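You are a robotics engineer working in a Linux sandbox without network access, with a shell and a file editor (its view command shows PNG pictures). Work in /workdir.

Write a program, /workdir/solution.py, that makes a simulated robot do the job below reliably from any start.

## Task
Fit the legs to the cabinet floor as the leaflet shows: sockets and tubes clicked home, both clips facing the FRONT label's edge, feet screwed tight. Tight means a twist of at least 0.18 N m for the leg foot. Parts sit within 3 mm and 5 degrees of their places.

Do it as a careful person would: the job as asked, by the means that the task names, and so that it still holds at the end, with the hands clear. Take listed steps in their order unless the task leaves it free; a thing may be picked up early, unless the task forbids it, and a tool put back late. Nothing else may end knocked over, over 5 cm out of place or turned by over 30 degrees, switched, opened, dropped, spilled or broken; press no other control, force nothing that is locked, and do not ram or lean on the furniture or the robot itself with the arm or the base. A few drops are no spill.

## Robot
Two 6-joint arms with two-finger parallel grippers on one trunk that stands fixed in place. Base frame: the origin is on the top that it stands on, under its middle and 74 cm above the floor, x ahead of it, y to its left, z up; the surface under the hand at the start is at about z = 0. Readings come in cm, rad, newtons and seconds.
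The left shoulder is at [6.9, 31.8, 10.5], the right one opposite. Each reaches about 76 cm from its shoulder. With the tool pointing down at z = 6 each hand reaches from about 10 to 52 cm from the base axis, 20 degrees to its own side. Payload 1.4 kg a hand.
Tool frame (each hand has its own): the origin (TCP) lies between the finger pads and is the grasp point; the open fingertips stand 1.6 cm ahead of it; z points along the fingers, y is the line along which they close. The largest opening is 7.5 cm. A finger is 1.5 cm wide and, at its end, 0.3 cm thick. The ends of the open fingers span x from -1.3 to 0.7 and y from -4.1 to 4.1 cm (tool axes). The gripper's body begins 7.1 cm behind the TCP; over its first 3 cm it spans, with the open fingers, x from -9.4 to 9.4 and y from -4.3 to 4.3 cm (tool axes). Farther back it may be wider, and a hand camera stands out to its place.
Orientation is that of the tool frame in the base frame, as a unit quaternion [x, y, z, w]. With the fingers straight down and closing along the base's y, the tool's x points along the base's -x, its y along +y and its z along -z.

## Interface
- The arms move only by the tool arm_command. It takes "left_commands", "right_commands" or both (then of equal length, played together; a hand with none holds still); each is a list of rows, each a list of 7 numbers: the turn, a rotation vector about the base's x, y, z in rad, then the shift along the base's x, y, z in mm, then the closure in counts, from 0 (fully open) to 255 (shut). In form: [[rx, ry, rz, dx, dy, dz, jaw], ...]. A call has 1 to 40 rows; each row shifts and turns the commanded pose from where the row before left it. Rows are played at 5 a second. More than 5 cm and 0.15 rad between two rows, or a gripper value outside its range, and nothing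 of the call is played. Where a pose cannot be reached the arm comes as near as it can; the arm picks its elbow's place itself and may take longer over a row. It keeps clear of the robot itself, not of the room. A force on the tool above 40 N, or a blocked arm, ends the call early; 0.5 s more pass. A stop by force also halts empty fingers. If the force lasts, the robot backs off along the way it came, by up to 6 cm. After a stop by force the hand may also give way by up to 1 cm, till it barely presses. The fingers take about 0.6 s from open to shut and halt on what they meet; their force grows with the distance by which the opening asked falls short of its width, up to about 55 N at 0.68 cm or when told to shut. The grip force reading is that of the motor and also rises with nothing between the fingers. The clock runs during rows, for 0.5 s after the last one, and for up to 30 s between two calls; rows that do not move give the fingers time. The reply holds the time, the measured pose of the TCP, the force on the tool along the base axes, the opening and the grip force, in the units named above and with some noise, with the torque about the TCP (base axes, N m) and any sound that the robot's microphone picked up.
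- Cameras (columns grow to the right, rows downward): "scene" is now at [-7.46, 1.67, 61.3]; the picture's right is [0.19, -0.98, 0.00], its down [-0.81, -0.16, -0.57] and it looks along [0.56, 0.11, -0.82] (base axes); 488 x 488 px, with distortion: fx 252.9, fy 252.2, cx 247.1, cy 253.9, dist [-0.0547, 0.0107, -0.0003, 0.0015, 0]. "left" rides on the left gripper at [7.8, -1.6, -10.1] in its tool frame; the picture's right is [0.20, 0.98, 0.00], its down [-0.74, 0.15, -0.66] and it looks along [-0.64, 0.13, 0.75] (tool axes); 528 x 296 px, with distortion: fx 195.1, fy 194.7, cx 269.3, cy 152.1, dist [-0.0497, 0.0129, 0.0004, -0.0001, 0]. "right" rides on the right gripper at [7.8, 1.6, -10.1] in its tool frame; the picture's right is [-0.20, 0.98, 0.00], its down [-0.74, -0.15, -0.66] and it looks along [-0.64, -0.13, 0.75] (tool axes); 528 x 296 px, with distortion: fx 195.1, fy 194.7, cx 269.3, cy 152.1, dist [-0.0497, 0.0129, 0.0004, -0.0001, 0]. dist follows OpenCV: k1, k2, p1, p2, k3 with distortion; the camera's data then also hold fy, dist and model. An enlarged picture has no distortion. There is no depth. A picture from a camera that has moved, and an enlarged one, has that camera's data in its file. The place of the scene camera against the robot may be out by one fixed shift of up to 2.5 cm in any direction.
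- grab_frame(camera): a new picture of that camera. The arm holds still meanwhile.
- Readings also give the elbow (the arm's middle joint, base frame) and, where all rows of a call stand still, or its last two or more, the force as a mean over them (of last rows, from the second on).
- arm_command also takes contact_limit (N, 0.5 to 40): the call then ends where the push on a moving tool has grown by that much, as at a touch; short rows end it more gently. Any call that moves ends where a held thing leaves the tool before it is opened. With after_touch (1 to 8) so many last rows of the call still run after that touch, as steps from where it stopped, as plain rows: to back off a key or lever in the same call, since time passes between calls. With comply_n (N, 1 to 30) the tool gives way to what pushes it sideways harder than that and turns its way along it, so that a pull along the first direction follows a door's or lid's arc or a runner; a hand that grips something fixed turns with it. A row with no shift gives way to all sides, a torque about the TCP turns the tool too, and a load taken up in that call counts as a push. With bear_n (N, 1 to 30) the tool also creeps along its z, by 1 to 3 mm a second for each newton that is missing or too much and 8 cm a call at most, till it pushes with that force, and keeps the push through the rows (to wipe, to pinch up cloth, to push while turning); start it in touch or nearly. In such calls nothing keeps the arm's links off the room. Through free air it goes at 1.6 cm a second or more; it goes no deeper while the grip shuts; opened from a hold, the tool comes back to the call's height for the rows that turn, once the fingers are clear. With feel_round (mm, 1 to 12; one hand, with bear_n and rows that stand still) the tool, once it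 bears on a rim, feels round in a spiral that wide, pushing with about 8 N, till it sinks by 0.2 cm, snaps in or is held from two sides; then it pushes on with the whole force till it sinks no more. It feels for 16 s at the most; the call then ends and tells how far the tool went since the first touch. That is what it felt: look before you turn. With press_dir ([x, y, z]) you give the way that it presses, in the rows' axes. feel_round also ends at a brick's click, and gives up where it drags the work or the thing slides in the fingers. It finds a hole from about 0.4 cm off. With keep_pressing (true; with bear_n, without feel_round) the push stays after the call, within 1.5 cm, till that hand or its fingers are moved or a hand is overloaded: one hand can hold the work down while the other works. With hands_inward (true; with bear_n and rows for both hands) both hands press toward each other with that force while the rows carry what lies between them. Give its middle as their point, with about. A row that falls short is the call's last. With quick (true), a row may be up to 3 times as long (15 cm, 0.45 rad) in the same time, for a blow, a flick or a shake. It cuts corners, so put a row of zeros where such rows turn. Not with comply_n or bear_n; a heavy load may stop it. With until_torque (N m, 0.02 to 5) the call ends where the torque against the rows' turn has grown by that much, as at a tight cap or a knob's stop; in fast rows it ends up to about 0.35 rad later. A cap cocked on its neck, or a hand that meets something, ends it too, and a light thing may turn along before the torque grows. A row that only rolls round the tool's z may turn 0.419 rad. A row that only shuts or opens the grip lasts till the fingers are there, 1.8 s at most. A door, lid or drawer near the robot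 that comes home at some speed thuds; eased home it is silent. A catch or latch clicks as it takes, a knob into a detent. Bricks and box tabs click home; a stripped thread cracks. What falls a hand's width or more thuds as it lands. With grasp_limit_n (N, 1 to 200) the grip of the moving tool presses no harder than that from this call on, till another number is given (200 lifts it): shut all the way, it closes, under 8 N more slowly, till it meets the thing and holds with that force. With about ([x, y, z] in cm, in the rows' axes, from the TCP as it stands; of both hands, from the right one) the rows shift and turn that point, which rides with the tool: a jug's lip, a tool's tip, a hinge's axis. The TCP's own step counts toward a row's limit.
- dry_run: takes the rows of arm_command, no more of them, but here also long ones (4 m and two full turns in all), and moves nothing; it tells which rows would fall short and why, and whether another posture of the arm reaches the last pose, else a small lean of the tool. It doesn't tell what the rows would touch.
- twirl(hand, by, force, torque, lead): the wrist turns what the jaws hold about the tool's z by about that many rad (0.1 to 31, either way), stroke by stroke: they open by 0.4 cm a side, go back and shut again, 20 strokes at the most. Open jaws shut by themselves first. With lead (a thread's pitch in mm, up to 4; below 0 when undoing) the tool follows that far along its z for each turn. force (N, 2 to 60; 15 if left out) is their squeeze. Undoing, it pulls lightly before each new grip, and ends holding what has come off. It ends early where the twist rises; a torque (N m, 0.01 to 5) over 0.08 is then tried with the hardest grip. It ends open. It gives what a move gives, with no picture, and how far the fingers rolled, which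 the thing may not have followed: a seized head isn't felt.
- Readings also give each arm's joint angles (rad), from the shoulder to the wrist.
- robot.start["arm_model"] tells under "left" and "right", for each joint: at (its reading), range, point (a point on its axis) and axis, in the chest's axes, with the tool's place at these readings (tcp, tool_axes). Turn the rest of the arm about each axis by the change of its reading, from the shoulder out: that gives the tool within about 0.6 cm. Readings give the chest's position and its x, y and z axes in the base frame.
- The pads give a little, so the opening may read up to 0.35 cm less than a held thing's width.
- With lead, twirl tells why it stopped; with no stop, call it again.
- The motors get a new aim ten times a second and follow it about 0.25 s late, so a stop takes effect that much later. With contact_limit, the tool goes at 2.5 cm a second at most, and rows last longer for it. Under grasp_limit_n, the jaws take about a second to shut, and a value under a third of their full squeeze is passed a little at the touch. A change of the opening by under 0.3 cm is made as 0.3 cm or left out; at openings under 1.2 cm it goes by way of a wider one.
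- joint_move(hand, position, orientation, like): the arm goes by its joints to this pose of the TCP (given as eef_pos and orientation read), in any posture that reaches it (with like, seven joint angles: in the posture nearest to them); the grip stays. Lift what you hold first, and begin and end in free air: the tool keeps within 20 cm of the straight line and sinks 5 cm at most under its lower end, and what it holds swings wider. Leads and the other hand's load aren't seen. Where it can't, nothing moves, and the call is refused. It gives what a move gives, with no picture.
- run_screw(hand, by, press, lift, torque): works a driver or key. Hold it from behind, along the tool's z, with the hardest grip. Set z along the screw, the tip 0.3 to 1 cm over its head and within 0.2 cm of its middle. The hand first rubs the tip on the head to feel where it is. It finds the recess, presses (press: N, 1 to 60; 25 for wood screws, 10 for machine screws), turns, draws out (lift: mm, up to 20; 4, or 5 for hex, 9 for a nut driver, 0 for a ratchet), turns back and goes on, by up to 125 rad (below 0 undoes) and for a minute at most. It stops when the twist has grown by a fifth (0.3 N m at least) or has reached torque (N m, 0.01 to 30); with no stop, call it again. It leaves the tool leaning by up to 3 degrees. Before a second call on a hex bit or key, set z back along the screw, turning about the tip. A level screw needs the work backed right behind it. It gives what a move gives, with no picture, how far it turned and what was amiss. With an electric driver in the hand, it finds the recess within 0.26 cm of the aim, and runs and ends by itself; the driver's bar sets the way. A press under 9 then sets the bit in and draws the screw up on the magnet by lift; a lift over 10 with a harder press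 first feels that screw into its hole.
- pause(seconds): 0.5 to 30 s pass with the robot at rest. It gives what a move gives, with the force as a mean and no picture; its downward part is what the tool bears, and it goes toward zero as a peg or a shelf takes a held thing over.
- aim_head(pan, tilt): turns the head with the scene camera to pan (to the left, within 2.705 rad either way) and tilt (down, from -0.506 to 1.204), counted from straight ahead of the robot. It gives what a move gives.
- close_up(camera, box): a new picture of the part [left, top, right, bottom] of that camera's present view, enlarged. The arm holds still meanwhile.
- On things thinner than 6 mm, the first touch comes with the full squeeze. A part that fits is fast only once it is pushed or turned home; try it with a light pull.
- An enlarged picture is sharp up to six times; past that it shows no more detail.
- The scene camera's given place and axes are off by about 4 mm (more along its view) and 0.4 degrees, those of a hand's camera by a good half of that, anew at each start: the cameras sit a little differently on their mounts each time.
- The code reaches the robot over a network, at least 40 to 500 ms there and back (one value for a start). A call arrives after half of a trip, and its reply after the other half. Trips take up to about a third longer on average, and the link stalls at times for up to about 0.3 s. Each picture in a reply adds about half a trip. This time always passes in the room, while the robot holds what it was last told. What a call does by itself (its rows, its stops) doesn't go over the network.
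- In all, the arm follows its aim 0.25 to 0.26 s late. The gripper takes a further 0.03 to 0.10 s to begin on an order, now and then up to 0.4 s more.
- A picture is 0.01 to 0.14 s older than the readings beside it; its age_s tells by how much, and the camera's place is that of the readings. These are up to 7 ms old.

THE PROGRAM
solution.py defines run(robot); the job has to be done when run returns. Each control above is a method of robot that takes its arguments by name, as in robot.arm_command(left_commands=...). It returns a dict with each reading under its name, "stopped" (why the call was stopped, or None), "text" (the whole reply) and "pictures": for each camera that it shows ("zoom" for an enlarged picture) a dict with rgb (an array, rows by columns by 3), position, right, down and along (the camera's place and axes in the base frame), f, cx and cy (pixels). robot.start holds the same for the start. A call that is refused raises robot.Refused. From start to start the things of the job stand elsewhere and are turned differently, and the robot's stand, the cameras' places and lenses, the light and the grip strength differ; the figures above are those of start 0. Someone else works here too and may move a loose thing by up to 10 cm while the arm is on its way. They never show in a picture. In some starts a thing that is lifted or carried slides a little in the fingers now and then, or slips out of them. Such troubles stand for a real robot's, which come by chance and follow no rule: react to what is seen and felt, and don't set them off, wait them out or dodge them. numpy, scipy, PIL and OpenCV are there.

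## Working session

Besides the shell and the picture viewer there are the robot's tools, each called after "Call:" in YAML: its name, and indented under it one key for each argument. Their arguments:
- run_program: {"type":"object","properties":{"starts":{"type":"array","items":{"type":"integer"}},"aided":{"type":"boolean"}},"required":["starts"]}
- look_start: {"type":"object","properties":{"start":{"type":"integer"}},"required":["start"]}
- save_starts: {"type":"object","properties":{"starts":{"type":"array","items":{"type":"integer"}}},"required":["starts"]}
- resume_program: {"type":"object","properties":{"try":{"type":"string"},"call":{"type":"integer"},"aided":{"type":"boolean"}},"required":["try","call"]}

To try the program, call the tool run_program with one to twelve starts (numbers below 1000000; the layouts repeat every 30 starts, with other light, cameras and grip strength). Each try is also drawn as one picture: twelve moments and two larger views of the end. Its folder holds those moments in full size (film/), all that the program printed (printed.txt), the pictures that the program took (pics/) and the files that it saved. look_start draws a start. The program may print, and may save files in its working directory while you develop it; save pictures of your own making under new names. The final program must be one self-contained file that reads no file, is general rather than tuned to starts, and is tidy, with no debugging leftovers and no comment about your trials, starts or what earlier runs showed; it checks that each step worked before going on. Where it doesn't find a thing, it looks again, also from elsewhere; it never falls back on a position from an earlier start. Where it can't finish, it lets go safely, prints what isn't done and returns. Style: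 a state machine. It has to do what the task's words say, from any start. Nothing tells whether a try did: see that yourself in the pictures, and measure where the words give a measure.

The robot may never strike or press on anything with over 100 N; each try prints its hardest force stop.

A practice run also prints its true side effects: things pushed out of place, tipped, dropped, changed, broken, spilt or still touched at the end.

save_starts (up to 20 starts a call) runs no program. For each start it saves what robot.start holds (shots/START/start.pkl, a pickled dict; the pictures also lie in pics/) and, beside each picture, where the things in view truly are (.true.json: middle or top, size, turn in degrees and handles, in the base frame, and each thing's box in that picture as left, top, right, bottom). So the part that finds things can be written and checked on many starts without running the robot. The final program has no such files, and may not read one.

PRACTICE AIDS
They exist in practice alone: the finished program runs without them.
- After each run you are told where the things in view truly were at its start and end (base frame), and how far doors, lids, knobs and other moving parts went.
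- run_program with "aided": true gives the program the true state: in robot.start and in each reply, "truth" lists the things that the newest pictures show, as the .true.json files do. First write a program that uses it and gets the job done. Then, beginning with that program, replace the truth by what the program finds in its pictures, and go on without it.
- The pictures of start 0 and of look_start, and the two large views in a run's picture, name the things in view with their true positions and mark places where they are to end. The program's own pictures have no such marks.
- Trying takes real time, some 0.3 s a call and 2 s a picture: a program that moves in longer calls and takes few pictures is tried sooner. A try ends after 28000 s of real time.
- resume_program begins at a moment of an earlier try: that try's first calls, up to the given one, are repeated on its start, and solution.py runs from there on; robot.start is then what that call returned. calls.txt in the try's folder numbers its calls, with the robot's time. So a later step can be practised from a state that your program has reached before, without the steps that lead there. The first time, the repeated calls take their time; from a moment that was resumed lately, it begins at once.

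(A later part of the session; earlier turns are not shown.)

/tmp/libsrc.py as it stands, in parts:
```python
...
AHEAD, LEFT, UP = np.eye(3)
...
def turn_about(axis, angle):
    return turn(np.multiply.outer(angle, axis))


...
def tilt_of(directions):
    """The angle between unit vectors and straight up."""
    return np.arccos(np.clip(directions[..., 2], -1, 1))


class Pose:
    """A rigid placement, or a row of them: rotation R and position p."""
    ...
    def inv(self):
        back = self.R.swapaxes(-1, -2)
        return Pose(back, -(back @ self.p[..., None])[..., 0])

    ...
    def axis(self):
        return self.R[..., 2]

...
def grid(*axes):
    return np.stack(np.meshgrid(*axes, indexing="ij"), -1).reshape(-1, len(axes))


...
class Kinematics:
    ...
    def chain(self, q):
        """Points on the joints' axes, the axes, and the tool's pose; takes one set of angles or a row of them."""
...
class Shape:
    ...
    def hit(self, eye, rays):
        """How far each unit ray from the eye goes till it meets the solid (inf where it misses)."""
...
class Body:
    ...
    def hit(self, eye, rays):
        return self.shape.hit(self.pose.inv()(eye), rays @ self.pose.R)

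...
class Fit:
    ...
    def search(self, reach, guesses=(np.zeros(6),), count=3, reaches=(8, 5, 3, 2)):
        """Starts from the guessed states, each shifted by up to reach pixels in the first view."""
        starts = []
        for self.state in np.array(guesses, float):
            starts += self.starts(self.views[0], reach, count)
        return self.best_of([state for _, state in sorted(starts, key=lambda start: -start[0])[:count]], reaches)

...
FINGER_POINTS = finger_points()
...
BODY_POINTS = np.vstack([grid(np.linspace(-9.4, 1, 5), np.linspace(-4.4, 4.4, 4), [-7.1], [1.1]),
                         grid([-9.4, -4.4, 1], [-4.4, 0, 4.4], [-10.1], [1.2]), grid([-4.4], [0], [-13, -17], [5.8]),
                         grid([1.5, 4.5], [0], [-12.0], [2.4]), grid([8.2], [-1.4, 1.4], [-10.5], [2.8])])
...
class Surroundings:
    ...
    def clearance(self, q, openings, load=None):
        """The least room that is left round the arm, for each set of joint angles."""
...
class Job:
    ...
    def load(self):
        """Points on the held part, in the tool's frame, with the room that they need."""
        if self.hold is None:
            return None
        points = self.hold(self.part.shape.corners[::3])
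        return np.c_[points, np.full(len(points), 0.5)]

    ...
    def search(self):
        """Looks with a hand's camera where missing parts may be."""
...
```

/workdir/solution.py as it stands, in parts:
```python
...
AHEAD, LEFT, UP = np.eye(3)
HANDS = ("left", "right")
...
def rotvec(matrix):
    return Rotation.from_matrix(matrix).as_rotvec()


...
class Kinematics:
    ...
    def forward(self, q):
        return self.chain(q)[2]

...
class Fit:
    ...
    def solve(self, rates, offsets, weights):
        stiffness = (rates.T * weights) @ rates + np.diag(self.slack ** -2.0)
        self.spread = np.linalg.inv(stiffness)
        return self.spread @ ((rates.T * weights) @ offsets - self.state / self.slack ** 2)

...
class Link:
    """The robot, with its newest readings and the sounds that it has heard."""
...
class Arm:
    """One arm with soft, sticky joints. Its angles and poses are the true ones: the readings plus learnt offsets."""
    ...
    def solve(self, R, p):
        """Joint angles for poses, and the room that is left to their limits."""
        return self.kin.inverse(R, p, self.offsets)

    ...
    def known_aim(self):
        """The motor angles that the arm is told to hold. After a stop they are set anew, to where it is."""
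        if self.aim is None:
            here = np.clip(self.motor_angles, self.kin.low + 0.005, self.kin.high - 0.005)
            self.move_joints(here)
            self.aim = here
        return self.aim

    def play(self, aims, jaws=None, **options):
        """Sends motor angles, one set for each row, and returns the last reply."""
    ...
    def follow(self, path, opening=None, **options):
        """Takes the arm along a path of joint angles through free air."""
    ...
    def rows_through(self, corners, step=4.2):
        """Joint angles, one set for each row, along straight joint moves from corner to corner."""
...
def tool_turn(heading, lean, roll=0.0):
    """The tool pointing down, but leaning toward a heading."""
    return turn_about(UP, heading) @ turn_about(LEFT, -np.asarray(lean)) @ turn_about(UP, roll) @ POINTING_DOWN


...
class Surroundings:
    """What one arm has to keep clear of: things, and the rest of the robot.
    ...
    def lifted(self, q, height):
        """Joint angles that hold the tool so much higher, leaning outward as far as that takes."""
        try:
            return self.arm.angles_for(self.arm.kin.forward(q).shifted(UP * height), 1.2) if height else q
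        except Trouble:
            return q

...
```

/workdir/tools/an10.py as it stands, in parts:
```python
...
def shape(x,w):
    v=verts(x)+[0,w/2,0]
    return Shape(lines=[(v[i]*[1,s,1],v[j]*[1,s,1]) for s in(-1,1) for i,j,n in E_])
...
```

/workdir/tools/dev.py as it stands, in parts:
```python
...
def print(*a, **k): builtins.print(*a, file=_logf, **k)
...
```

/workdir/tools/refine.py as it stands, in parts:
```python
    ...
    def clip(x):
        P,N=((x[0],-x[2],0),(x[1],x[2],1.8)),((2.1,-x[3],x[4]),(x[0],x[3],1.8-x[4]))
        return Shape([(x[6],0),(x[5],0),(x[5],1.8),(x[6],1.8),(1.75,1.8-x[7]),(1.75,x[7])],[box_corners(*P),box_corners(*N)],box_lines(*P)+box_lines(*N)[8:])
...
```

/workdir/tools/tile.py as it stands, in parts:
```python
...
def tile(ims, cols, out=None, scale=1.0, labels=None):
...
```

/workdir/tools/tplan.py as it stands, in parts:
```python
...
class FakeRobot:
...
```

```bash
cd /workdir/tools; cat an13.py | head -40; cat an14.py | head -30; python3 - <<'E'
import pickle
D=pickle.load(open('../runs/038_start1/dry.pkl','rb')); print(type(D),len(D)); print(D[0]); 
import collections,re
c=collections.Counter(re.sub(r'[-\d.]+','N',str(d[-1]))[:200] for d in D); 
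for k,v in c.most_common(8): print(v,k)
E
grep -l dry *.py ../*.py
```

```text
from tplan import *
import re
from collections import Counter
D=pickle.load(open('../runs/038_start1/dry.pkl','rb'))
link=Link(FakeRobot(1)); arms={h:Arm(link,h) for h in HANDS}; L,R=arms['left'],arms['right']
W=World(); W.board=upright([300,0,0]); PL=Planner(W,arms)
ev=[]; ok=[]
for n,q,qr,t in D:
    m=re.search(r'row (\d+): ([^;]*);',t)
    if m:
        k=int(m[1])-1; ok+=list(q[4:k]); ev.append((n,'other' in m[2],(q[k]+q[k-1])/2))
    else: ok+=list(q[4:])
ok=np.array(ok); qr=D[0][2]
def segd(a,b,c,d):
    s=np.linspace(0,1,21)[:,None]; P=a+s*(b-a); Q=c+s*(d-c); M=np.linalg.norm(P[:,None]-Q,axis=2); i,j=np.unravel_index(M.argmin(),M.shape); return M.min(),i/20,j/20
if __name__=='__main__':
  for n,o in ((450,1),(450,0),(250,0),(150,0)):
    Q=np.array([e[2] for e in ev if e[:2]==(n,o)])
    for mg in (0,-1.2):
        c=PL.around(L,floor=-99,margin=mg).clearance(Q,7.5); print(n,o,len(Q),mg,np.percentile(c,[0,10,25,50,75,90,100]).round(1))
  c=PL.around(L,floor=-99,margin=-1.2).clearance(ok[::7],7.5); print('ok share refused',(c<0).mean())
  JR,_,TR=R.kin.chain(qr); print(JR.round(1))
  for e in [e for e in ev if e[1]][:40]:
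    J,_,T=L.kin.chain(e[2]); 
    print(T.p.round(0),J[4].round(0),[np.round(segd(a,b,c,d),2) for a,b in ((J[4],T.p),(J[3],J[4])) for c,d in ((JR[0]*[1,1,0],JR[0]),(JR[1],JR[2]))])
from an13 import *
JR,_,TR=R.kin.chain(qr); JL=L.kin.base
def dseg(P,a,b):
    t=np.clip(((P-a)*(b-a)).sum(-1)/np.maximum(((b-a)**2).sum(-1),1e-9),0,1); return np.linalg.norm(P-a-t[...,None]*(b-a),axis=-1)
TP=grid(np.arange(-7,9,1.0),[0.],np.arange(-20,2,1.0)); TP=np.vstack([TP,grid([-4.4,0],[-3,3],np.arange(-12,2,1.0)),grid([7.8],[-1.6],[-10.1])])
names=[str(p) for p in TP]+['kn%.1f'%s for s in np.linspace(0,1,5)]+['fore%.1f'%s for s in np.linspace(0,1,6)]
def pts(Q):
    J,_,T=L.kin.chain(Q); s=np.linspace(0,1,5)[:,None]; u=np.linspace(0,1,6)[:,None]
    return J,np.concatenate([T(TP),J[:,3,None]+s*(J[:,4]-J[:,3])[:,None],J[:,2,None]+u*(J[:,3]-J[:,2])[:,None]],1)
Jo,Po=pts(ok)
def greedy(Q,obst,tol=0.7):
    Jb,Pb=pts(Q); opts=[]
    for on,f in obst.items():
        r=f(Jo,Po).min(0); E=f(Jb,Pb)-r
        opts+=[(on,names[k],r[k],E[:,k]) for k in range(len(r)) if r[k]>3]
    left=np.ones(len(Q),bool)
    for _ in range(9):
        o=max(opts,key=lambda o:(np.exp(-np.maximum(o[3],0)**2/tol**2)*left).sum()); hit=(o[3]<tol)&left
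        print('  ',o[0],o[1],round(o[2],1),hit.sum(),np.median(o[3][hit]).round(2) if hit.any() else ''); left&=~hit
        if left.sum()<2: break
    print('   left',left.sum()); return Q[left]
if __name__=='__main__':
    O={'upper':lambda J,P:dseg(P,JR[1],JR[2]),'col':lambda J,P:dseg(P,JR[0]*[1,1,0],JR[0]),'sh':lambda J,P:dseg(P,JR[1],JR[1]),'fore':lambda J,P:dseg(P,JR[2],JR[3])}
    greedy(np.array([e[2] for e in ev if e[1]]),O)
    O={'ownupper':lambda J,P:dseg(P,J[:,1,None],J[:,2,None]),'owncol':lambda J,P:dseg(P,JL*[1,1,0],JL),'owncol5':lambda J,P:dseg(P,JL*[1,1,.5],JL),'ownsh':lambda J,P:dseg(P,J[:,1,None],J[:,1,None])}
    greedy(np.array([e[2] for e in ev if e[0]==250]),O)
    for x in (-8,-4,0):
        for h in (3,10,20,40): O['v%d_%d'%(x,h)]=lambda J,P,x=x,h=h:dseg(P,np.array([x,0,0.]),np.array([x,0,h]))
    O['pole']=lambda J,P:dseg(P,UP*2,np.array([-21.,0,52]))
    O['bar']=lambda J,P:dseg(P,np.array([0,-30,0.]),np.array([0,30,0.]))
<class 'list'> 850
(450, array([[-0.9504169 ,  0.09139581,  1.25201514,  1.48839999,  0.00176973,
         0.06809137],
       [-1.03593855,  0.10763208,  1.24089106,  1.45542276,  0.00511568,
         0.14304308],
       [-1.11429949,  0.13165682,  1.22129832,  1.42530762,  0.0108303 ,
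         0.2253718 ],
       [-1.18519232,  0.16307602,  1.19290482,  1.399084  ,  0.01952407,
         0.31518856],
       [-1.19847147,  0.17022807,  1.1861106 ,  1.39441489,  0.02165858,
         0.33403774],
       [-1.20924886,  0.17637259,  1.18018594,  1.39071084,  0.02353119,
         0.34987534],
       [-1.21982313,  0.18271555,  1.17398793,  1.38716336,  0.02549905,
         0.36591031],
       [-1.23019544,  0.18925758,  1.16751056,  1.38377962,  0.02756291,
         0.38214089],
       [-1.24036711,  0.19599965,  1.16074729,  1.38056704,  0.02972332,
         0.39856524],
       [-1.25033961,  0.20294304,  1.15369099,  1.37753331,  0.03198067,
         0.41518142],
       [-1.26011453,  0.21008934,  1.14633394,  1.37468646,  0.03433515,
         0.43198743],
       [-1.26969356,  0.21744056,  1.13866772,  1.37203478,  0.03678679,
         0.44898118],
       [-1.27907852,  0.22499907,  1.13068322,  1.36958697,  0.03933544,
         0.46616056],
       [-1.28827135,  0.23276765,  1.12237056,  1.36735203,  0.04198078,
         0.48352341],
       [-1.29727406,  0.24074958,  1.11371898,  1.36533943,  0.04472232,
         0.50106754],
       [-1.30608875,  0.24894859,  1.10471685,  1.36355902,  0.0475594 ,
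         0.51879071],
       [-1.31471761,  0.25736897,  1.09535148,  1.36202117,  0.0504912 ,
         0.53669072],
       [-1.32316289,  0.26601559,  1.08560909,  1.36073676,  0.05351672,
         0.55476531],
       [-1.33142693,  0.27489397,  1.07547467,  1.35971728,  0.05663481,
         0.57301228],
       [-1.3395121 ,  0.28401035,  1.06493183,  1.35897484,  0.05984418,
         0.59142938],
       [-1.34742086,  0.29337173,  1.05396265,  1.35852232,  0.06314335,
         0.61001442],
       [-1.35515568,  0.30298603,  1.0425475 ,  1.35837341,  0.06653071,
         0.62876522],
       [-1.3627191 ,  0.31286213,  1.03066481,  1.35854274,  0.07000451,
         0.64767963],
       [-1.3701137 ,  0.32301004,  1.01829079,  1.359046  ,  0.07356282,
         0.66675552],
       [-1.37734209,  0.33344104,  1.00539916,  1.35990014,  0.0772036 ,
         0.68599081],
       [-1.38440689,  0.34416785,  0.99196073,  1.36112348,  0.08092465,
         0.70538345],
       [-1.39131079,  0.35520488,  0.97794295,  1.36273603,  0.08472366,
         0.72493146],
       [-1.39805647,  0.36656849,  0.9633094 ,  1.3647597 ,  0.08859816,
         0.74463288],
       [-1.40464663,  0.3782773 ,  0.94801903,  1.36721869,  0.09254556,
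         0.7644858 ],
       [-1.411084  ,  0.39035265,  0.93202534,  1.37013993,  0.09656314,
         0.78448838],
       [-1.41737131,  0.40281911,  0.91527532,  1.37355357,  0.10064808,
         0.80463881],
       [-1.42351131,  0.41570514,  0.89770805,  1.37749377,  0.10479741,
         0.82493536],
       [-1.42950676,  0.42904396,  0.87925291,  1.38199954,  0.10900806,
         0.84537633],
       [-1.4353604 ,  0.44287472,  0.85982725,  1.38711596,  0.11327686,
         0.86596007],
       [-1.441075  ,  0.45724401,  0.83933327,  1.39289576,  0.11760051,
         0.88668502],
       [-1.44665332,  0.47220793,  0.81765374,  1.39940154,  0.12197562,
         0.90754963],
       [-1.45209811,  0.48783508,  0.79464598,  1.4067088 ,  0.1263987 ,
         0.92855243],
       [-1.45741214,  0.50421068,  0.7701333 ,  1.41491032,  0.13086616,
         0.94969198],
       [-1.46259815,  0.52144289,  0.74389218,  1.42412276,  0.13537431,
         0.9709669 ],
       [-1.46765888,  0.53967244,  0.71563252,  1.43449668,  0.1399194 ,
         0.99237585]]), array([-8.99000000e-01, -1.57000000e-01,  1.36300000e+00,  1.23700000e+00,
        2.03673205e-04, -1.20000000e-02]), 'every row is in reach')
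533 every row is in reach
16 left hand would fall short: row N, N, N (row N: the arm would meet the robot's body; short by N cm and N rad; no clear posture reaches the last pose from here; it does with the tool turned by [N, N, N
13 left hand would fall short: row N (row N: the arm would meet the robot's body; short by N cm and N rad; no clear posture reaches the last pose from here; it does with the tool turned by [N, N, N] rad 
9 left hand would fall short: row N, N, N, N, N, N, N, N, N, N, N, N, N, N, N, N, N, N, N (row N: the arm would meet the robot's body; short by N cm and N rad; no clear posture reaches the last pose fro
8 left hand would fall short: row N, N, N, N, N, N, N, N (row N: the arm would meet the robot's body; short by N cm and N rad; no clear posture reaches the last pose from here)
8 left hand would fall short: row N, N, N, N, N, N, N, N, N, N, N, N, N, N, N, N, N, N (row N: the arm would meet the robot's body; short by N cm and N rad; no clear posture reaches the last pose from h
8 left hand would fall short: row N, N, N, N, N, N, N, N, N, N, N (row N: the arm would meet the other arm; short by N cm and N rad; no clear posture reaches the last pose from here)
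8 left hand would fall short: row N, N, N, N, N, N, N, N (row N: the arm would meet the robot's body; short by N cm and N rad; no clear posture reaches the last pose from here; it does with the tool tur
an13.py
```

```bash
cd /workdir; cat > tools/exp_guard.py <<'E'
def run(robot):
    link = Link(robot); arms = {h: Arm(link, h) for h in HANDS}; a = arms['right']
    for x in arms.values():
        x.follow(x.rows_through([x.angles, Surroundings(x).lifted(x.angles, 12)])); x.follow(x.rows_through([x.angles, x.rest_angles]))
    q0 = np.array([-0.6, 0.0, 1.7, 1.2, 0, 0]); a.follow(a.rows_through([a.angles, q0])); a.aim = None; a.known_aim()
    rng = np.random.default_rng(0); D = []
    for jaw in (0, 200):
        a.play([a.aim] * 5, [jaw] * 5); rng = np.random.default_rng(0); n = 0
        while n < (900 if jaw == 0 else 300):
            r, b = rng.uniform(6, 16), rng.uniform(-2.0, 1.2)
            R = tool_turn(rng.uniform(0, 6.28), rng.uniform(0, 0.8), np.pi * rng.integers(2))
            hs = np.linspace(15, 2, 33); p = a.kin.base * [1, 1, 0] + [r * np.cos(b), r * np.sin(b), 0] + np.outer(hs, UP)
            q, room = a.solve(np.tile(R, (33, 1, 1)), p); ok = room > 0.02
            if not ok[-1] or ok.sum() < 12 or not ok[np.argmax(ok):].all(): continue
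            q = q[ok]; top = q[0]
            mid = np.array([top[0], 0, 1.8, 1.2, top[4], top[5]])
            path = np.vstack([np.linspace(a.aim, mid, 5)[1:], np.linspace(mid, top, 4)[1:-1], q]); last = a.kin.forward(a.aim); rows = []
            for x in path:
                P = a.kin.forward(x); rows.append([*rotvec(P.R @ last.R.T).tolist(), *(10 * (P.p - last.p)).tolist(), jaw]); last = P
            try: t = robot.dry_run(right_commands=rows)['text']
            except robot.Refused as e: t = 'REFUSED ' + str(e)
            D.append((jaw, path, t)); n += 1
    pickle.dump(D, open('dry.pkl', 'wb'))
E
(cat src/[a-y]_*.py; echo "import pickle"; cat tools/exp_guard.py) > solution.py
```

```text
(no output)
```

Call:
run_program:
  starts: [1]
  aided: true

```text
start 1: the program ran to its end; ended at 503 s after 1210 calls; force stops 0; side effects: none; picture: runs/042_start1/film.png
truly, at the start (base frame, cm): cabinet floor middle [32.0, -19.0, 1.1], turned -90.0 degrees; toe kick clip middle [42.4, 10.3, 0.9], turned 61.0 degrees; toe kick clip middle [53.5, 19.7, 0.9], turned -142.0 degrees; leg socket middle [15.9, 11.9, 1.9], turned 129.0 degrees; leg tube middle [24.1, -47.1, 4.4], turned -77.0 degrees; leg foot middle [18.2, -64.0, 2.3], turned 167.0 degrees; leg socket middle [19.9, 23.3, 1.9], turned -104.0 degrees; leg tube middle [32.4, -45.6, 4.4], turned -110.0 degrees; leg foot middle [38.6, -73.5, 2.3], turned 11.0 degrees; leg socket middle [27.1, 9.1, 1.9], turned -85.0 degrees; leg tube middle [39.5, -47.2, 4.4], turned -90.0 degrees; leg foot middle [57.5, -56.6, 2.3], turned -163.0 degrees; leg socket middle [30.2, 21.9, 1.9], turned -117.0 degrees; leg tube middle [51.8, -45.4, 4.4], turned -80.0 degrees; leg foot middle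 [8.7, -44.2, 2.3], turned -53.0 degrees; foot holder middle [34.5, -58.5, 1.1], turned -90.0 degrees
truly, at the end (base frame, cm): cabinet floor middle [32.0, -19.0, 1.1], turned -90.0 degrees; toe kick clip middle [42.4, 10.3, 0.9], turned 61.0 degrees; toe kick clip middle [53.5, 19.7, 0.9], turned -142.0 degrees; leg socket middle [15.9, 11.9, 1.9], turned 129.0 degrees; leg tube middle [24.1, -47.1, 4.4], turned -77.0 degrees; leg foot middle [18.2, -64.0, 2.3], turned 167.0 degrees; leg socket middle [19.9, 23.3, 1.9], turned -104.0 degrees; leg tube middle [32.4, -45.6, 4.4], turned -110.0 degrees; leg foot middle [38.6, -73.5, 2.3], turned 11.0 degrees; leg socket middle [27.1, 9.1, 1.9], turned -85.0 degrees; leg tube middle [39.5, -47.2, 4.4], turned -90.0 degrees; leg foot middle [57.5, -56.6, 2.3], turned -163.0 degrees; leg socket middle [30.2, 21.9, 1.9], turned -117.0 degrees; leg tube middle [51.8, -45.4, 4.4], turned -80.0 degrees; leg foot middle [8.7, -44.2, 2.3], turned -53.0 degrees; foot holder middle [34.5, -58.5, 1.1], turned -90.0 degrees
```

```bash
cd /workdir/tools; cat > an21.py <<'E'
from tplan import *
import re
from collections import Counter
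D=pickle.load(open('../runs/042_start1/dry.pkl','rb'))
link=Link(FakeRobot(1)); A=Arm(link,'right'); B=A.kin.base
ev={0:[],200:[]}; ok={0:[],200:[]}; first={0:[],200:[]}; why=Counter()
for jaw,q,t in D:
    m=re.search(r'\(row (\d+): ([^;]*);',t); k=int(m[1])-1 if m else len(q); first[jaw].append(k); why[m[2] if m else t[:30]]+=1
    if k>6: ok[jaw]+=list(q[6:k])
    if m and k>6 and 'meet' in m[2]: ev[jaw].append((q[k]+q[k-1])/2)
def dseg(P,a,b):
    t=np.clip(((P-a)*(b-a)).sum(-1)/np.maximum(((b-a)**2).sum(-1),1e-9),0,1); return np.linalg.norm(P-a-t[...,None]*(b-a),axis=-1)
if __name__=='__main__':
    print(why); print({j:(len(ev[j]),len(ok[j])) for j in ev}); d=np.array(first[200])-np.array(first[0][:300]); print('jaw effect',Counter(d.tolist()))
    S=Surroundings(A,floor=-99); E=np.array(ev[0]); O=np.array(ok[0])
    print('model at events',np.percentile(S.clearance(E,7.5),[0,10,25,50,75,90,100]).round(1),'ok',np.percentile(S.clearance(O,7.5),[0,10,25,50,75,90,100]).round(1))
    J,_,T=A.kin.chain(E); print('event tcp height',np.histogram(T.p[:,2],np.arange(2,16))[0])
    TP=grid(np.arange(-10,10.1,1.0),np.arange(-6,6.1,1.5),np.arange(-18,2.1,1.0))
    Jo,_,To=A.kin.chain(O[::2]); 
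    Ob={'upper':lambda J,P:dseg(P,J[:,1,None],J[:,2,None]),'sh':lambda J,P:dseg(P,J[:,1,None],J[:,1,None])}
    for h0,h1 in ((0,3),(0,5),(0,7),(0,10.5),(3,3),(5,5),(7,7),(9,9)): Ob['col%s_%s'%(h0,h1)]=lambda J,P,h0=h0,h1=h1:dseg(P,B*[1,1,0]+UP*h0,B*[1,1,0]+UP*h1)
    opts=[]
    for on,f in Ob.items():
        r=np.min([f(Jo[i:i+500],To[i:i+500](TP)).min(0) for i in range(0,len(Jo),500)],0); X=f(J,T(TP))-r
        opts+=[(on,TP[k],r[k],X[:,k]) for k in range(len(r)) if r[k]>2]
    left=np.ones(len(E),bool)
    for _ in range(9):
        o=max(opts,key=lambda o:(np.exp(-np.maximum(o[3],0)**2/.3**2)*left).sum()); hit=(o[3]<.3)&left
        print('  ',o[0],o[1],round(o[2],1),hit.sum(),np.median(o[3][hit]).round(2)); left&=~hit
    print('left',left.sum())
E
python3 an21.py
```

```text
Counter({"the arm would meet the robot's body": 860, 'every row is in reach': 340})
{0: (376, 10703), 200: (109, 4747)}
jaw effect Counter({0: 176, 13: 8, 11: 8, 6: 8, 1: 8, 9: 8, 5: 8, 10: 7, 12: 7, 4: 6, 16: 6, 14: 5, 7: 5, 19: 5, 8: 5, 3: 4, 18: 4, 15: 3, 2: 3, 17: 3, -1: 3, -2: 2, 20: 2, 24: 1, 21: 1, 23: 1, -11: 1, 28: 1, 22: 1})
model at events [-5.8 -3.5 -2.4 -1.9 -1.2  0.   2.1] ok [-5.7 -2.2 -1.2 -0.1  0.9  1.8  4.2]
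event tcp height [ 13  19  21  26  28 117  30  37  29  33  12   9   2]
   upper [  9.    1.5 -14. ] 5.8 42 0.13
   upper [ 10.    4.5 -14. ] 4.1 23 0.1
   upper [ 1. -6. -4.] 4.2 22 0.1
   upper [-5.  0. -7.] 10.9 21 0.1
   upper [ 0.   4.5 -4. ] 5.8 24 0.18
   sh [-2. -3. -6.] 7.9 17 0.16
   upper [ 9.   1.5 -9. ] 3.7 12 -0.02
   sh [ 9.   1.5 -7. ] 4.3 10 0.11
   upper [  7.   0. -14.] 5.9 9 -0.02
left 196
```

```bash
cd /workdir/tools; cat > an22.py <<'E'
from an21 import *
from scipy.optimize import minimize
E={j:np.array(ev[j]) for j in ev}; O={j:np.array(ok[j]) for j in ok}; OP={0:7.5,200:7.5*55/255}
def frames(Q):
    J,_,T=A.kin.chain(Q); sw=turn_about(UP,Q[:,0]); up=sw@turn_about(LEFT,Q[:,1])
    return T,Pose(sw,np.tile(B*[1,1,0],(len(Q),1))),Pose(up,J[:,1])
FP=np.array([(x,y,z) for x,y,z,_ in FINGER_POINTS])
def fingers(op): f=FP+[0,op/2,0]; return np.vstack([f,f*[1,-1,1]])
if __name__=='__main__':
    ims=[]
    for which in (1,2):
        P=[]
        for j in O:
            F=frames(O[j]); P.append((F[which].inv()@F[0])(np.vstack([fingers(OP[j]),BODY_POINTS[:20,:3]])).reshape(-1,3))
        P=np.vstack(P); row=[]
        for h in ((1.5,3.5,5.5,7.5,9.5,11.5,13.5) if which==1 else (-4,-2,0,2,4,6,9)):
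            im=np.full((200,200,3),255,np.uint8); S=P[np.abs(P[:,2]-h)<.75]
            for v in range(0,200,10): im[v,:]=im[:,v]=(225,225,225)
            im[100,:]=im[:,100]=(0,0,255)
            u=np.round(100+10*S[:,:2]).astype(int); u=u[((u>=0)&(u<200)).all(1)]; im[u[:,1],u[:,0]]=0
            cv2.putText(im,str(h),(2,15),0,.5,(255,0,0)); row.append(im)
        ims.append(np.hstack(row))
    cv2.imwrite('/tmp/v.png',np.vstack(ims))
E
python3 an22.py
```

```text
(no output)
```

View /tmp/v.png

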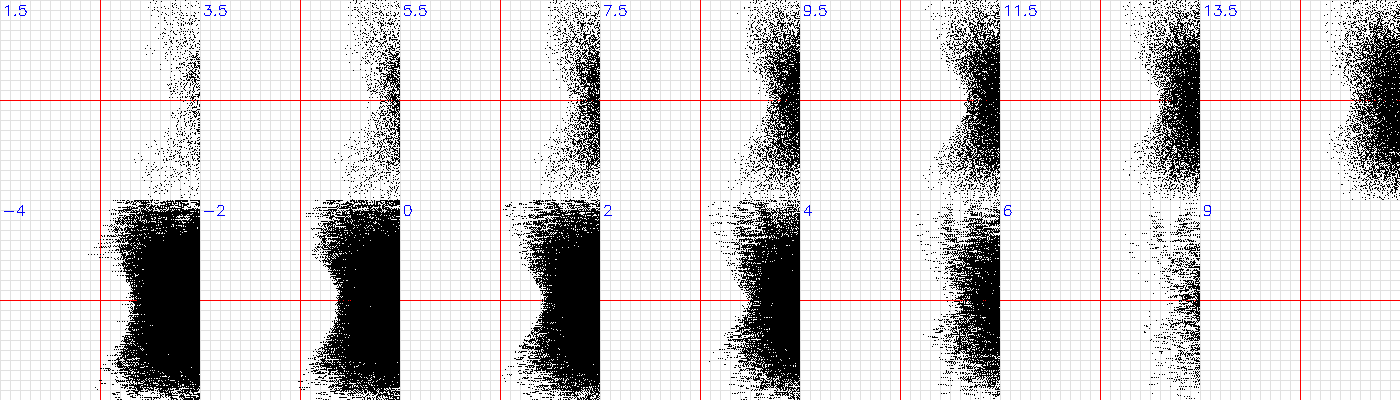

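```bash
cd /workdir/tools; cat > an23.py <<'E'
from an22 import *
rng=np.random.default_rng(int(sys.argv[1]) if len(sys.argv)>1 else 0)
Q=np.vstack([E[0],E[200],O[0][::4],O[200][::4]]); n0=len(E[0])+len(E[200]); op=np.r_[[7.5]*len(E[0]),[OP[200]]*len(E[200]),[7.5]*len(O[0][::4]),[OP[200]]*len(O[200][::4])]
T,SW,UPF=frames(Q); TU=UPF.inv()@T; TS=SW.inv()@T
def clear(x,KF,KB,soft=0.05,detail=False):
    F=x[6:6+4*KF].reshape(-1,4); Bd=x[6+4*KF:].reshape(-1,4)
    f=F[None]+np.multiply.outer(op/2,[0,1,0,0])[:,None]; H=np.concatenate([f,f*[1,-1,1,1],np.tile(Bd,(len(op),1,1))],1)
    pu=TU(H[...,:3]); ps=TS(H[...,:3])
    d1=np.linalg.norm(pu-UP*np.clip(pu[...,2:],0,26),axis=-1)-3.5           # upper arm
    d2=np.linalg.norm(pu-[x[1],0,x[2]],axis=-1)-x[0]                      # shoulder housing
    d3=np.linalg.norm(ps-[x[5],0,0]-UP*np.clip(ps[...,2:],0,x[4]),axis=-1)-x[3]
    d=np.stack([d1,d2,d3],1)-H[:,None,:,3]
    if detail: return d
    m=d.min((1,2)); return m-soft*np.log(np.exp(-(d-m[:,None,None])/soft).sum((1,2)))
def res(x,KF,KB,x0,soft):
    c=clear(x,KF,KB,soft); return np.r_[c[:n0],np.minimum(c[n0:],0)*1.5,(x-x0)*0.06]
F=np.array([[0.2,.5,.5,1],[0,1.5,-3,1.5],[0,1.5,-6,1.5],[-4,1.3,-5,1.5]]); 
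Bd=np.array([[-8,3,-8.5,2],[-8,-3,-8.5,2],[0,3,-8.5,2],[0,-3,-8.5,2],[8,1.6,-10.5,2.5],[8,1.6,-13.5,2.5],[3,0,-13,2.5],[-4.4,0,-14,5]],float)
x0=np.r_[4,0,0,4,7,0,F.ravel(),Bd.ravel()]; x0=x0+rng.normal(0,.5,len(x0))*(len(sys.argv)>1); x=x0
for soft in (.3,.1,.03): x=least_squares(res,x,args=(len(F),len(Bd),x0,soft),loss='soft_l1',f_scale=.3,max_nfev=30).x
c=clear(x,len(F),len(Bd),.01); print('events',np.percentile(c[:n0],[0,2,10,50,90,98,100]).round(2),'ok',np.percentile(c[n0:],[0,1,5]).round(2))
d=clear(x,len(F),len(Bd),detail=True)[:n0]; k=Counter(zip(*np.unravel_index(d.reshape(n0,-1).argmin(1),d.shape[1:])))
print(x[:6].round(1)); 
for i,s in enumerate(np.vstack([x[6:6+4*len(F)].reshape(-1,4)]*2+[x[6+4*len(F):].reshape(-1,4)])): print(s.round(1),[k[(o,i)] for o in range(3)])
E
(timeout 550 python3 an23.py 1 > /tmp/o1.txt &) ; timeout 550 python3 an23.py; sleep 15; cat /tmp/o1.txt
```

```text
events [-0.91 -0.5  -0.25  0.11  0.94  1.92  3.38] ok [-0.89 -0.2   0.01]
[ 0.3  5.7  1.1 -2.6 10.5 12.4]
[-2.3 -1.2 -0.8  3.1] [6, 2, 26]
[-1.1 -0.9 -4.5  2.9] [0, 17, 5]
[-2.1 -0.3 -8.9  3.7] [0, 52, 2]
[-7.  -1.1 -8.   3.5] [0, 15, 0]
[-2.3 -1.2 -0.8  3.1] [5, 2, 21]
[-1.1 -0.9 -4.5  2.9] [0, 24, 10]
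[-2.1 -0.3 -8.9  3.7] [1, 53, 9]
[-7.  -1.1 -8.   3.5] [0, 14, 4]
[-8.9  1.7 -9.3  2.9] [0, 1, 2]
[-6.8 -2.4 -7.7  2.4] [0, 4, 0]
[-1.7  6.2 -9.5  0.5] [2, 2, 0]
[-1.6 -1.7 -7.   2.9] [0, 8, 3]
[  6.9   1.9 -11.1   2.7] [53, 8, 0]
[  7.7   1.9 -15.7   4.3] [111, 0, 0]
[  1.    0.9 -15.1   4.2] [0, 11, 0]
[ -3.1  -0.2 -12.    5.2] [0, 11, 1]
events [-0.79 -0.52 -0.27  0.11  1.01  1.88  3.41] ok [-0.78 -0.19  0.01]
[ 0.6  5.5  1.3 -2.5 10.8 12.2]
[-2.3 -1.  -0.7  3. ] [5, 1, 25]
[-1.  -0.8 -4.4  2.8] [0, 19, 7]
[-2.  -0.1 -8.9  3.5] [1, 50, 2]
[-6.9 -1.1 -8.   3.4] [0, 15, 0]
[-2.3 -1.  -0.7  3. ] [5, 0, 20]
[-1.  -0.8 -4.4  2.8] [0, 30, 10]
[-2.  -0.1 -8.9  3.5] [0, 51, 8]
[-6.9 -1.1 -8.   3.4] [0, 15, 5]
[-6.2  5.1 -9.9  0.6] [0, 3, 0]
[-6.8 -2.3 -7.7  2.4] [0, 4, 0]
[ -2.    3.8 -11.4   1.8] [0, 5, 0]
[-1.4 -1.8 -7.1  2.8] [0, 8, 3]
[  5.6   1.9 -11.1   2.7] [10, 18, 0]
[  7.7   1.8 -14.9   4. ] [145, 0, 0]
[  0.3   0.8 -15.3   4.3] [0, 12, 0]
[ -2.6  -1.8 -11.5   3.6] [0, 7, 1]
```

```bash
cd /workdir/tools; cat > an24.py <<'E'
from an22 import *
row=[]
P=np.vstack([frames(O[j])[0](fingers(OP[j])).reshape(-1,3) for j in O])-B*[1,1,0]
for h in (1,3,5,6,7,8,10):
    im=np.full((300,200,3),255,np.uint8); S=P[np.abs(P[:,2]-h)<(1 if h<6 else .4)]
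    for v in range(0,300,10): im[v,:]=(225,225,225)
    for v in range(0,200,10): im[:,v]=(225,225,225)
    im[200,:]=im[:,50]=(0,0,255)
    u=np.round([50,200]+10*S[:,:2]).astype(int); u=u[((u>=0)&(u<[200,300])).all(1)]; im[u[:,1],u[:,0]]=0
    cv2.putText(im,str(h),(2,15),0,.5,(255,0,0)); row.append(im)
cv2.imwrite('/tmp/v.png',np.hstack(row))
F=frames(E[0])[0](fingers(7.5))-B*[1,1,0]; low=F[np.arange(len(F)),F[...,2].argmin(1)]; print(np.histogram(low[:,2],np.arange(0,12,.5)))
E
python3 an24.py
```

```text
(array([ 0,  9, 11,  6,  6, 17,  7, 10, 13, 15, 38, 76, 16, 15, 21, 16, 15, 11, 20, 22,  9,  3,  9]), array([ 0. ,  0.5,  1. ,  1.5,  2. ,  2.5,  3. ,  3.5,  4. ,  4.5,  5. ,  5.5,  6. ,  6.5,  7. ,  7.5,  8. ,  8.5,  9. ,  9.5, 10. , 10.5, 11. , 11.5]))
```

View /tmp/v.png

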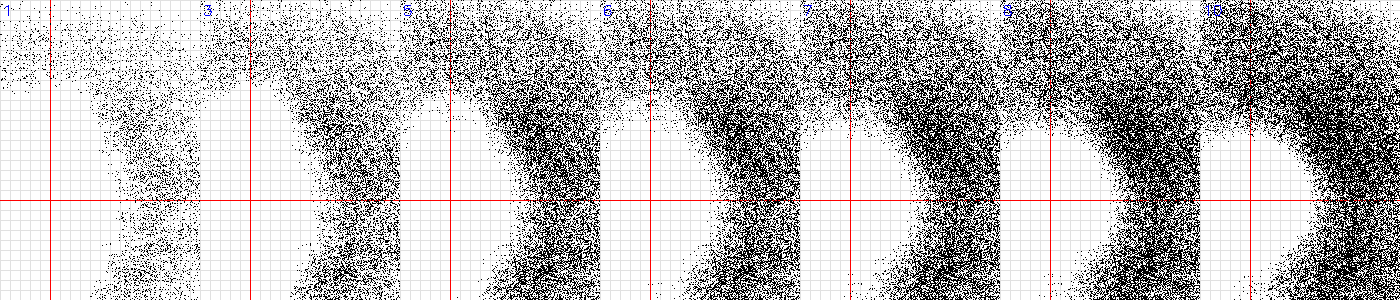

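```bash
cd /workdir/tools; cat > an24.py <<'E'
from an22 import *
T=frames(E[0])[0]; F=T(fingers(7.5))-B*[1,1,0]; low=F[np.arange(len(F)),F[...,2].argmin(1)]
s=(T.p[:,2]>7)&(T.p[:,2]<8); print(np.histogram(T.p[s,2],np.arange(7,8.01,.1))[0])
r=np.hypot(*(T.p-B)[:,:2].T); print(np.histogram(r[s],np.arange(6,17))[0],np.histogram(r[~s],np.arange(6,17))[0])
print(np.c_[(T.p-B*[1,1,0])[s],r[s],np.degrees(tilt_of(-T.axis[s]))][:25].round(1))
To=frames(O[0])[0]; ro=np.hypot(*(To.p-B)[:,:2].T)
for z in np.arange(2,14): m=(To.p[:,2]>=z)&(To.p[:,2]<z+1); print(z,np.sort(ro[m])[:5].round(1))
E
python3 an24.py
```

```text
[45  0  0  0 56  0  0  0 16  0]
[ 1  2  6 11 11 30 24 15 10  7] [ 1  2 12 16 33 51 40 30 39 35]
[[  5.2 -11.2   7.1  12.4   0.8]
 [ -5.5 -13.2   7.1  14.3   3.6]
 [  4.7   9.8   7.5  10.9  14.2]
 [  9.   -6.6   7.9  11.2   8.9]
 [  7.8  10.3   7.1  12.9   8.2]
 [ -2.  -13.3   7.5  13.5  18.2]
 [  4.9  -8.7   7.5  10.   16.5]
 [ 13.5  -7.2   7.9  15.3  21.1]
 [  0.7 -11.1   7.1  11.1  20.8]
 [  2.8 -11.6   7.1  11.9   0.6]
 [  3.6  -7.6   7.1   8.4  43.1]
 [  3.1 -12.1   7.5  12.4   5.7]
 [ 11.5  -9.8   7.5  15.1  41. ]
 [  4.1   7.9   7.1   8.9  41.7]
 [ -4.  -11.3   7.1  12.    0. ]
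 [ -0.4 -11.6   7.5  11.6   7.9]
 [ -2.6 -14.3   7.1  14.6   7.6]
 [  5.6 -12.2   7.1  13.4  38.9]
 [  0.5 -12.    7.1  12.   39.4]
 [  0.5 -12.    7.1  12.   38.1]
 [ 12.1  -1.2   7.1  12.2  27.1]
 [ 11.1   2.    7.1  11.3  14.6]
 [  7.1 -11.8   7.9  13.8   8.7]
 [  6.1  10.2   7.9  11.9  31.5]
 [  8.1   7.4   7.1  10.9  16.1]]
2 [8.7 8.7 8.7 9.1 9.1]
3 [8.7 8.7 9.1 9.1 9.2]
4 [8.7 8.7 8.7 9.1 9.1]
5 [8.7 8.7 9.1 9.1 9.2]
6 [8.7 8.7 8.7 9.1 9.1]
7 [7.2 7.2 8.3 8.4 8.4]
8 [6.5 6.5 7.2 7.3 7.3]
9 [7.3 7.3 8.2 8.3 8.3]
10 [7.1 7.3 7.3 7.3 8.1]
11 [6.8 6.8 7.1 8.2 8.2]
12 [6.8 6.8 6.8 7.2 8.2]
13 [7.2 8.3 8.4 8.4 8.8]
```

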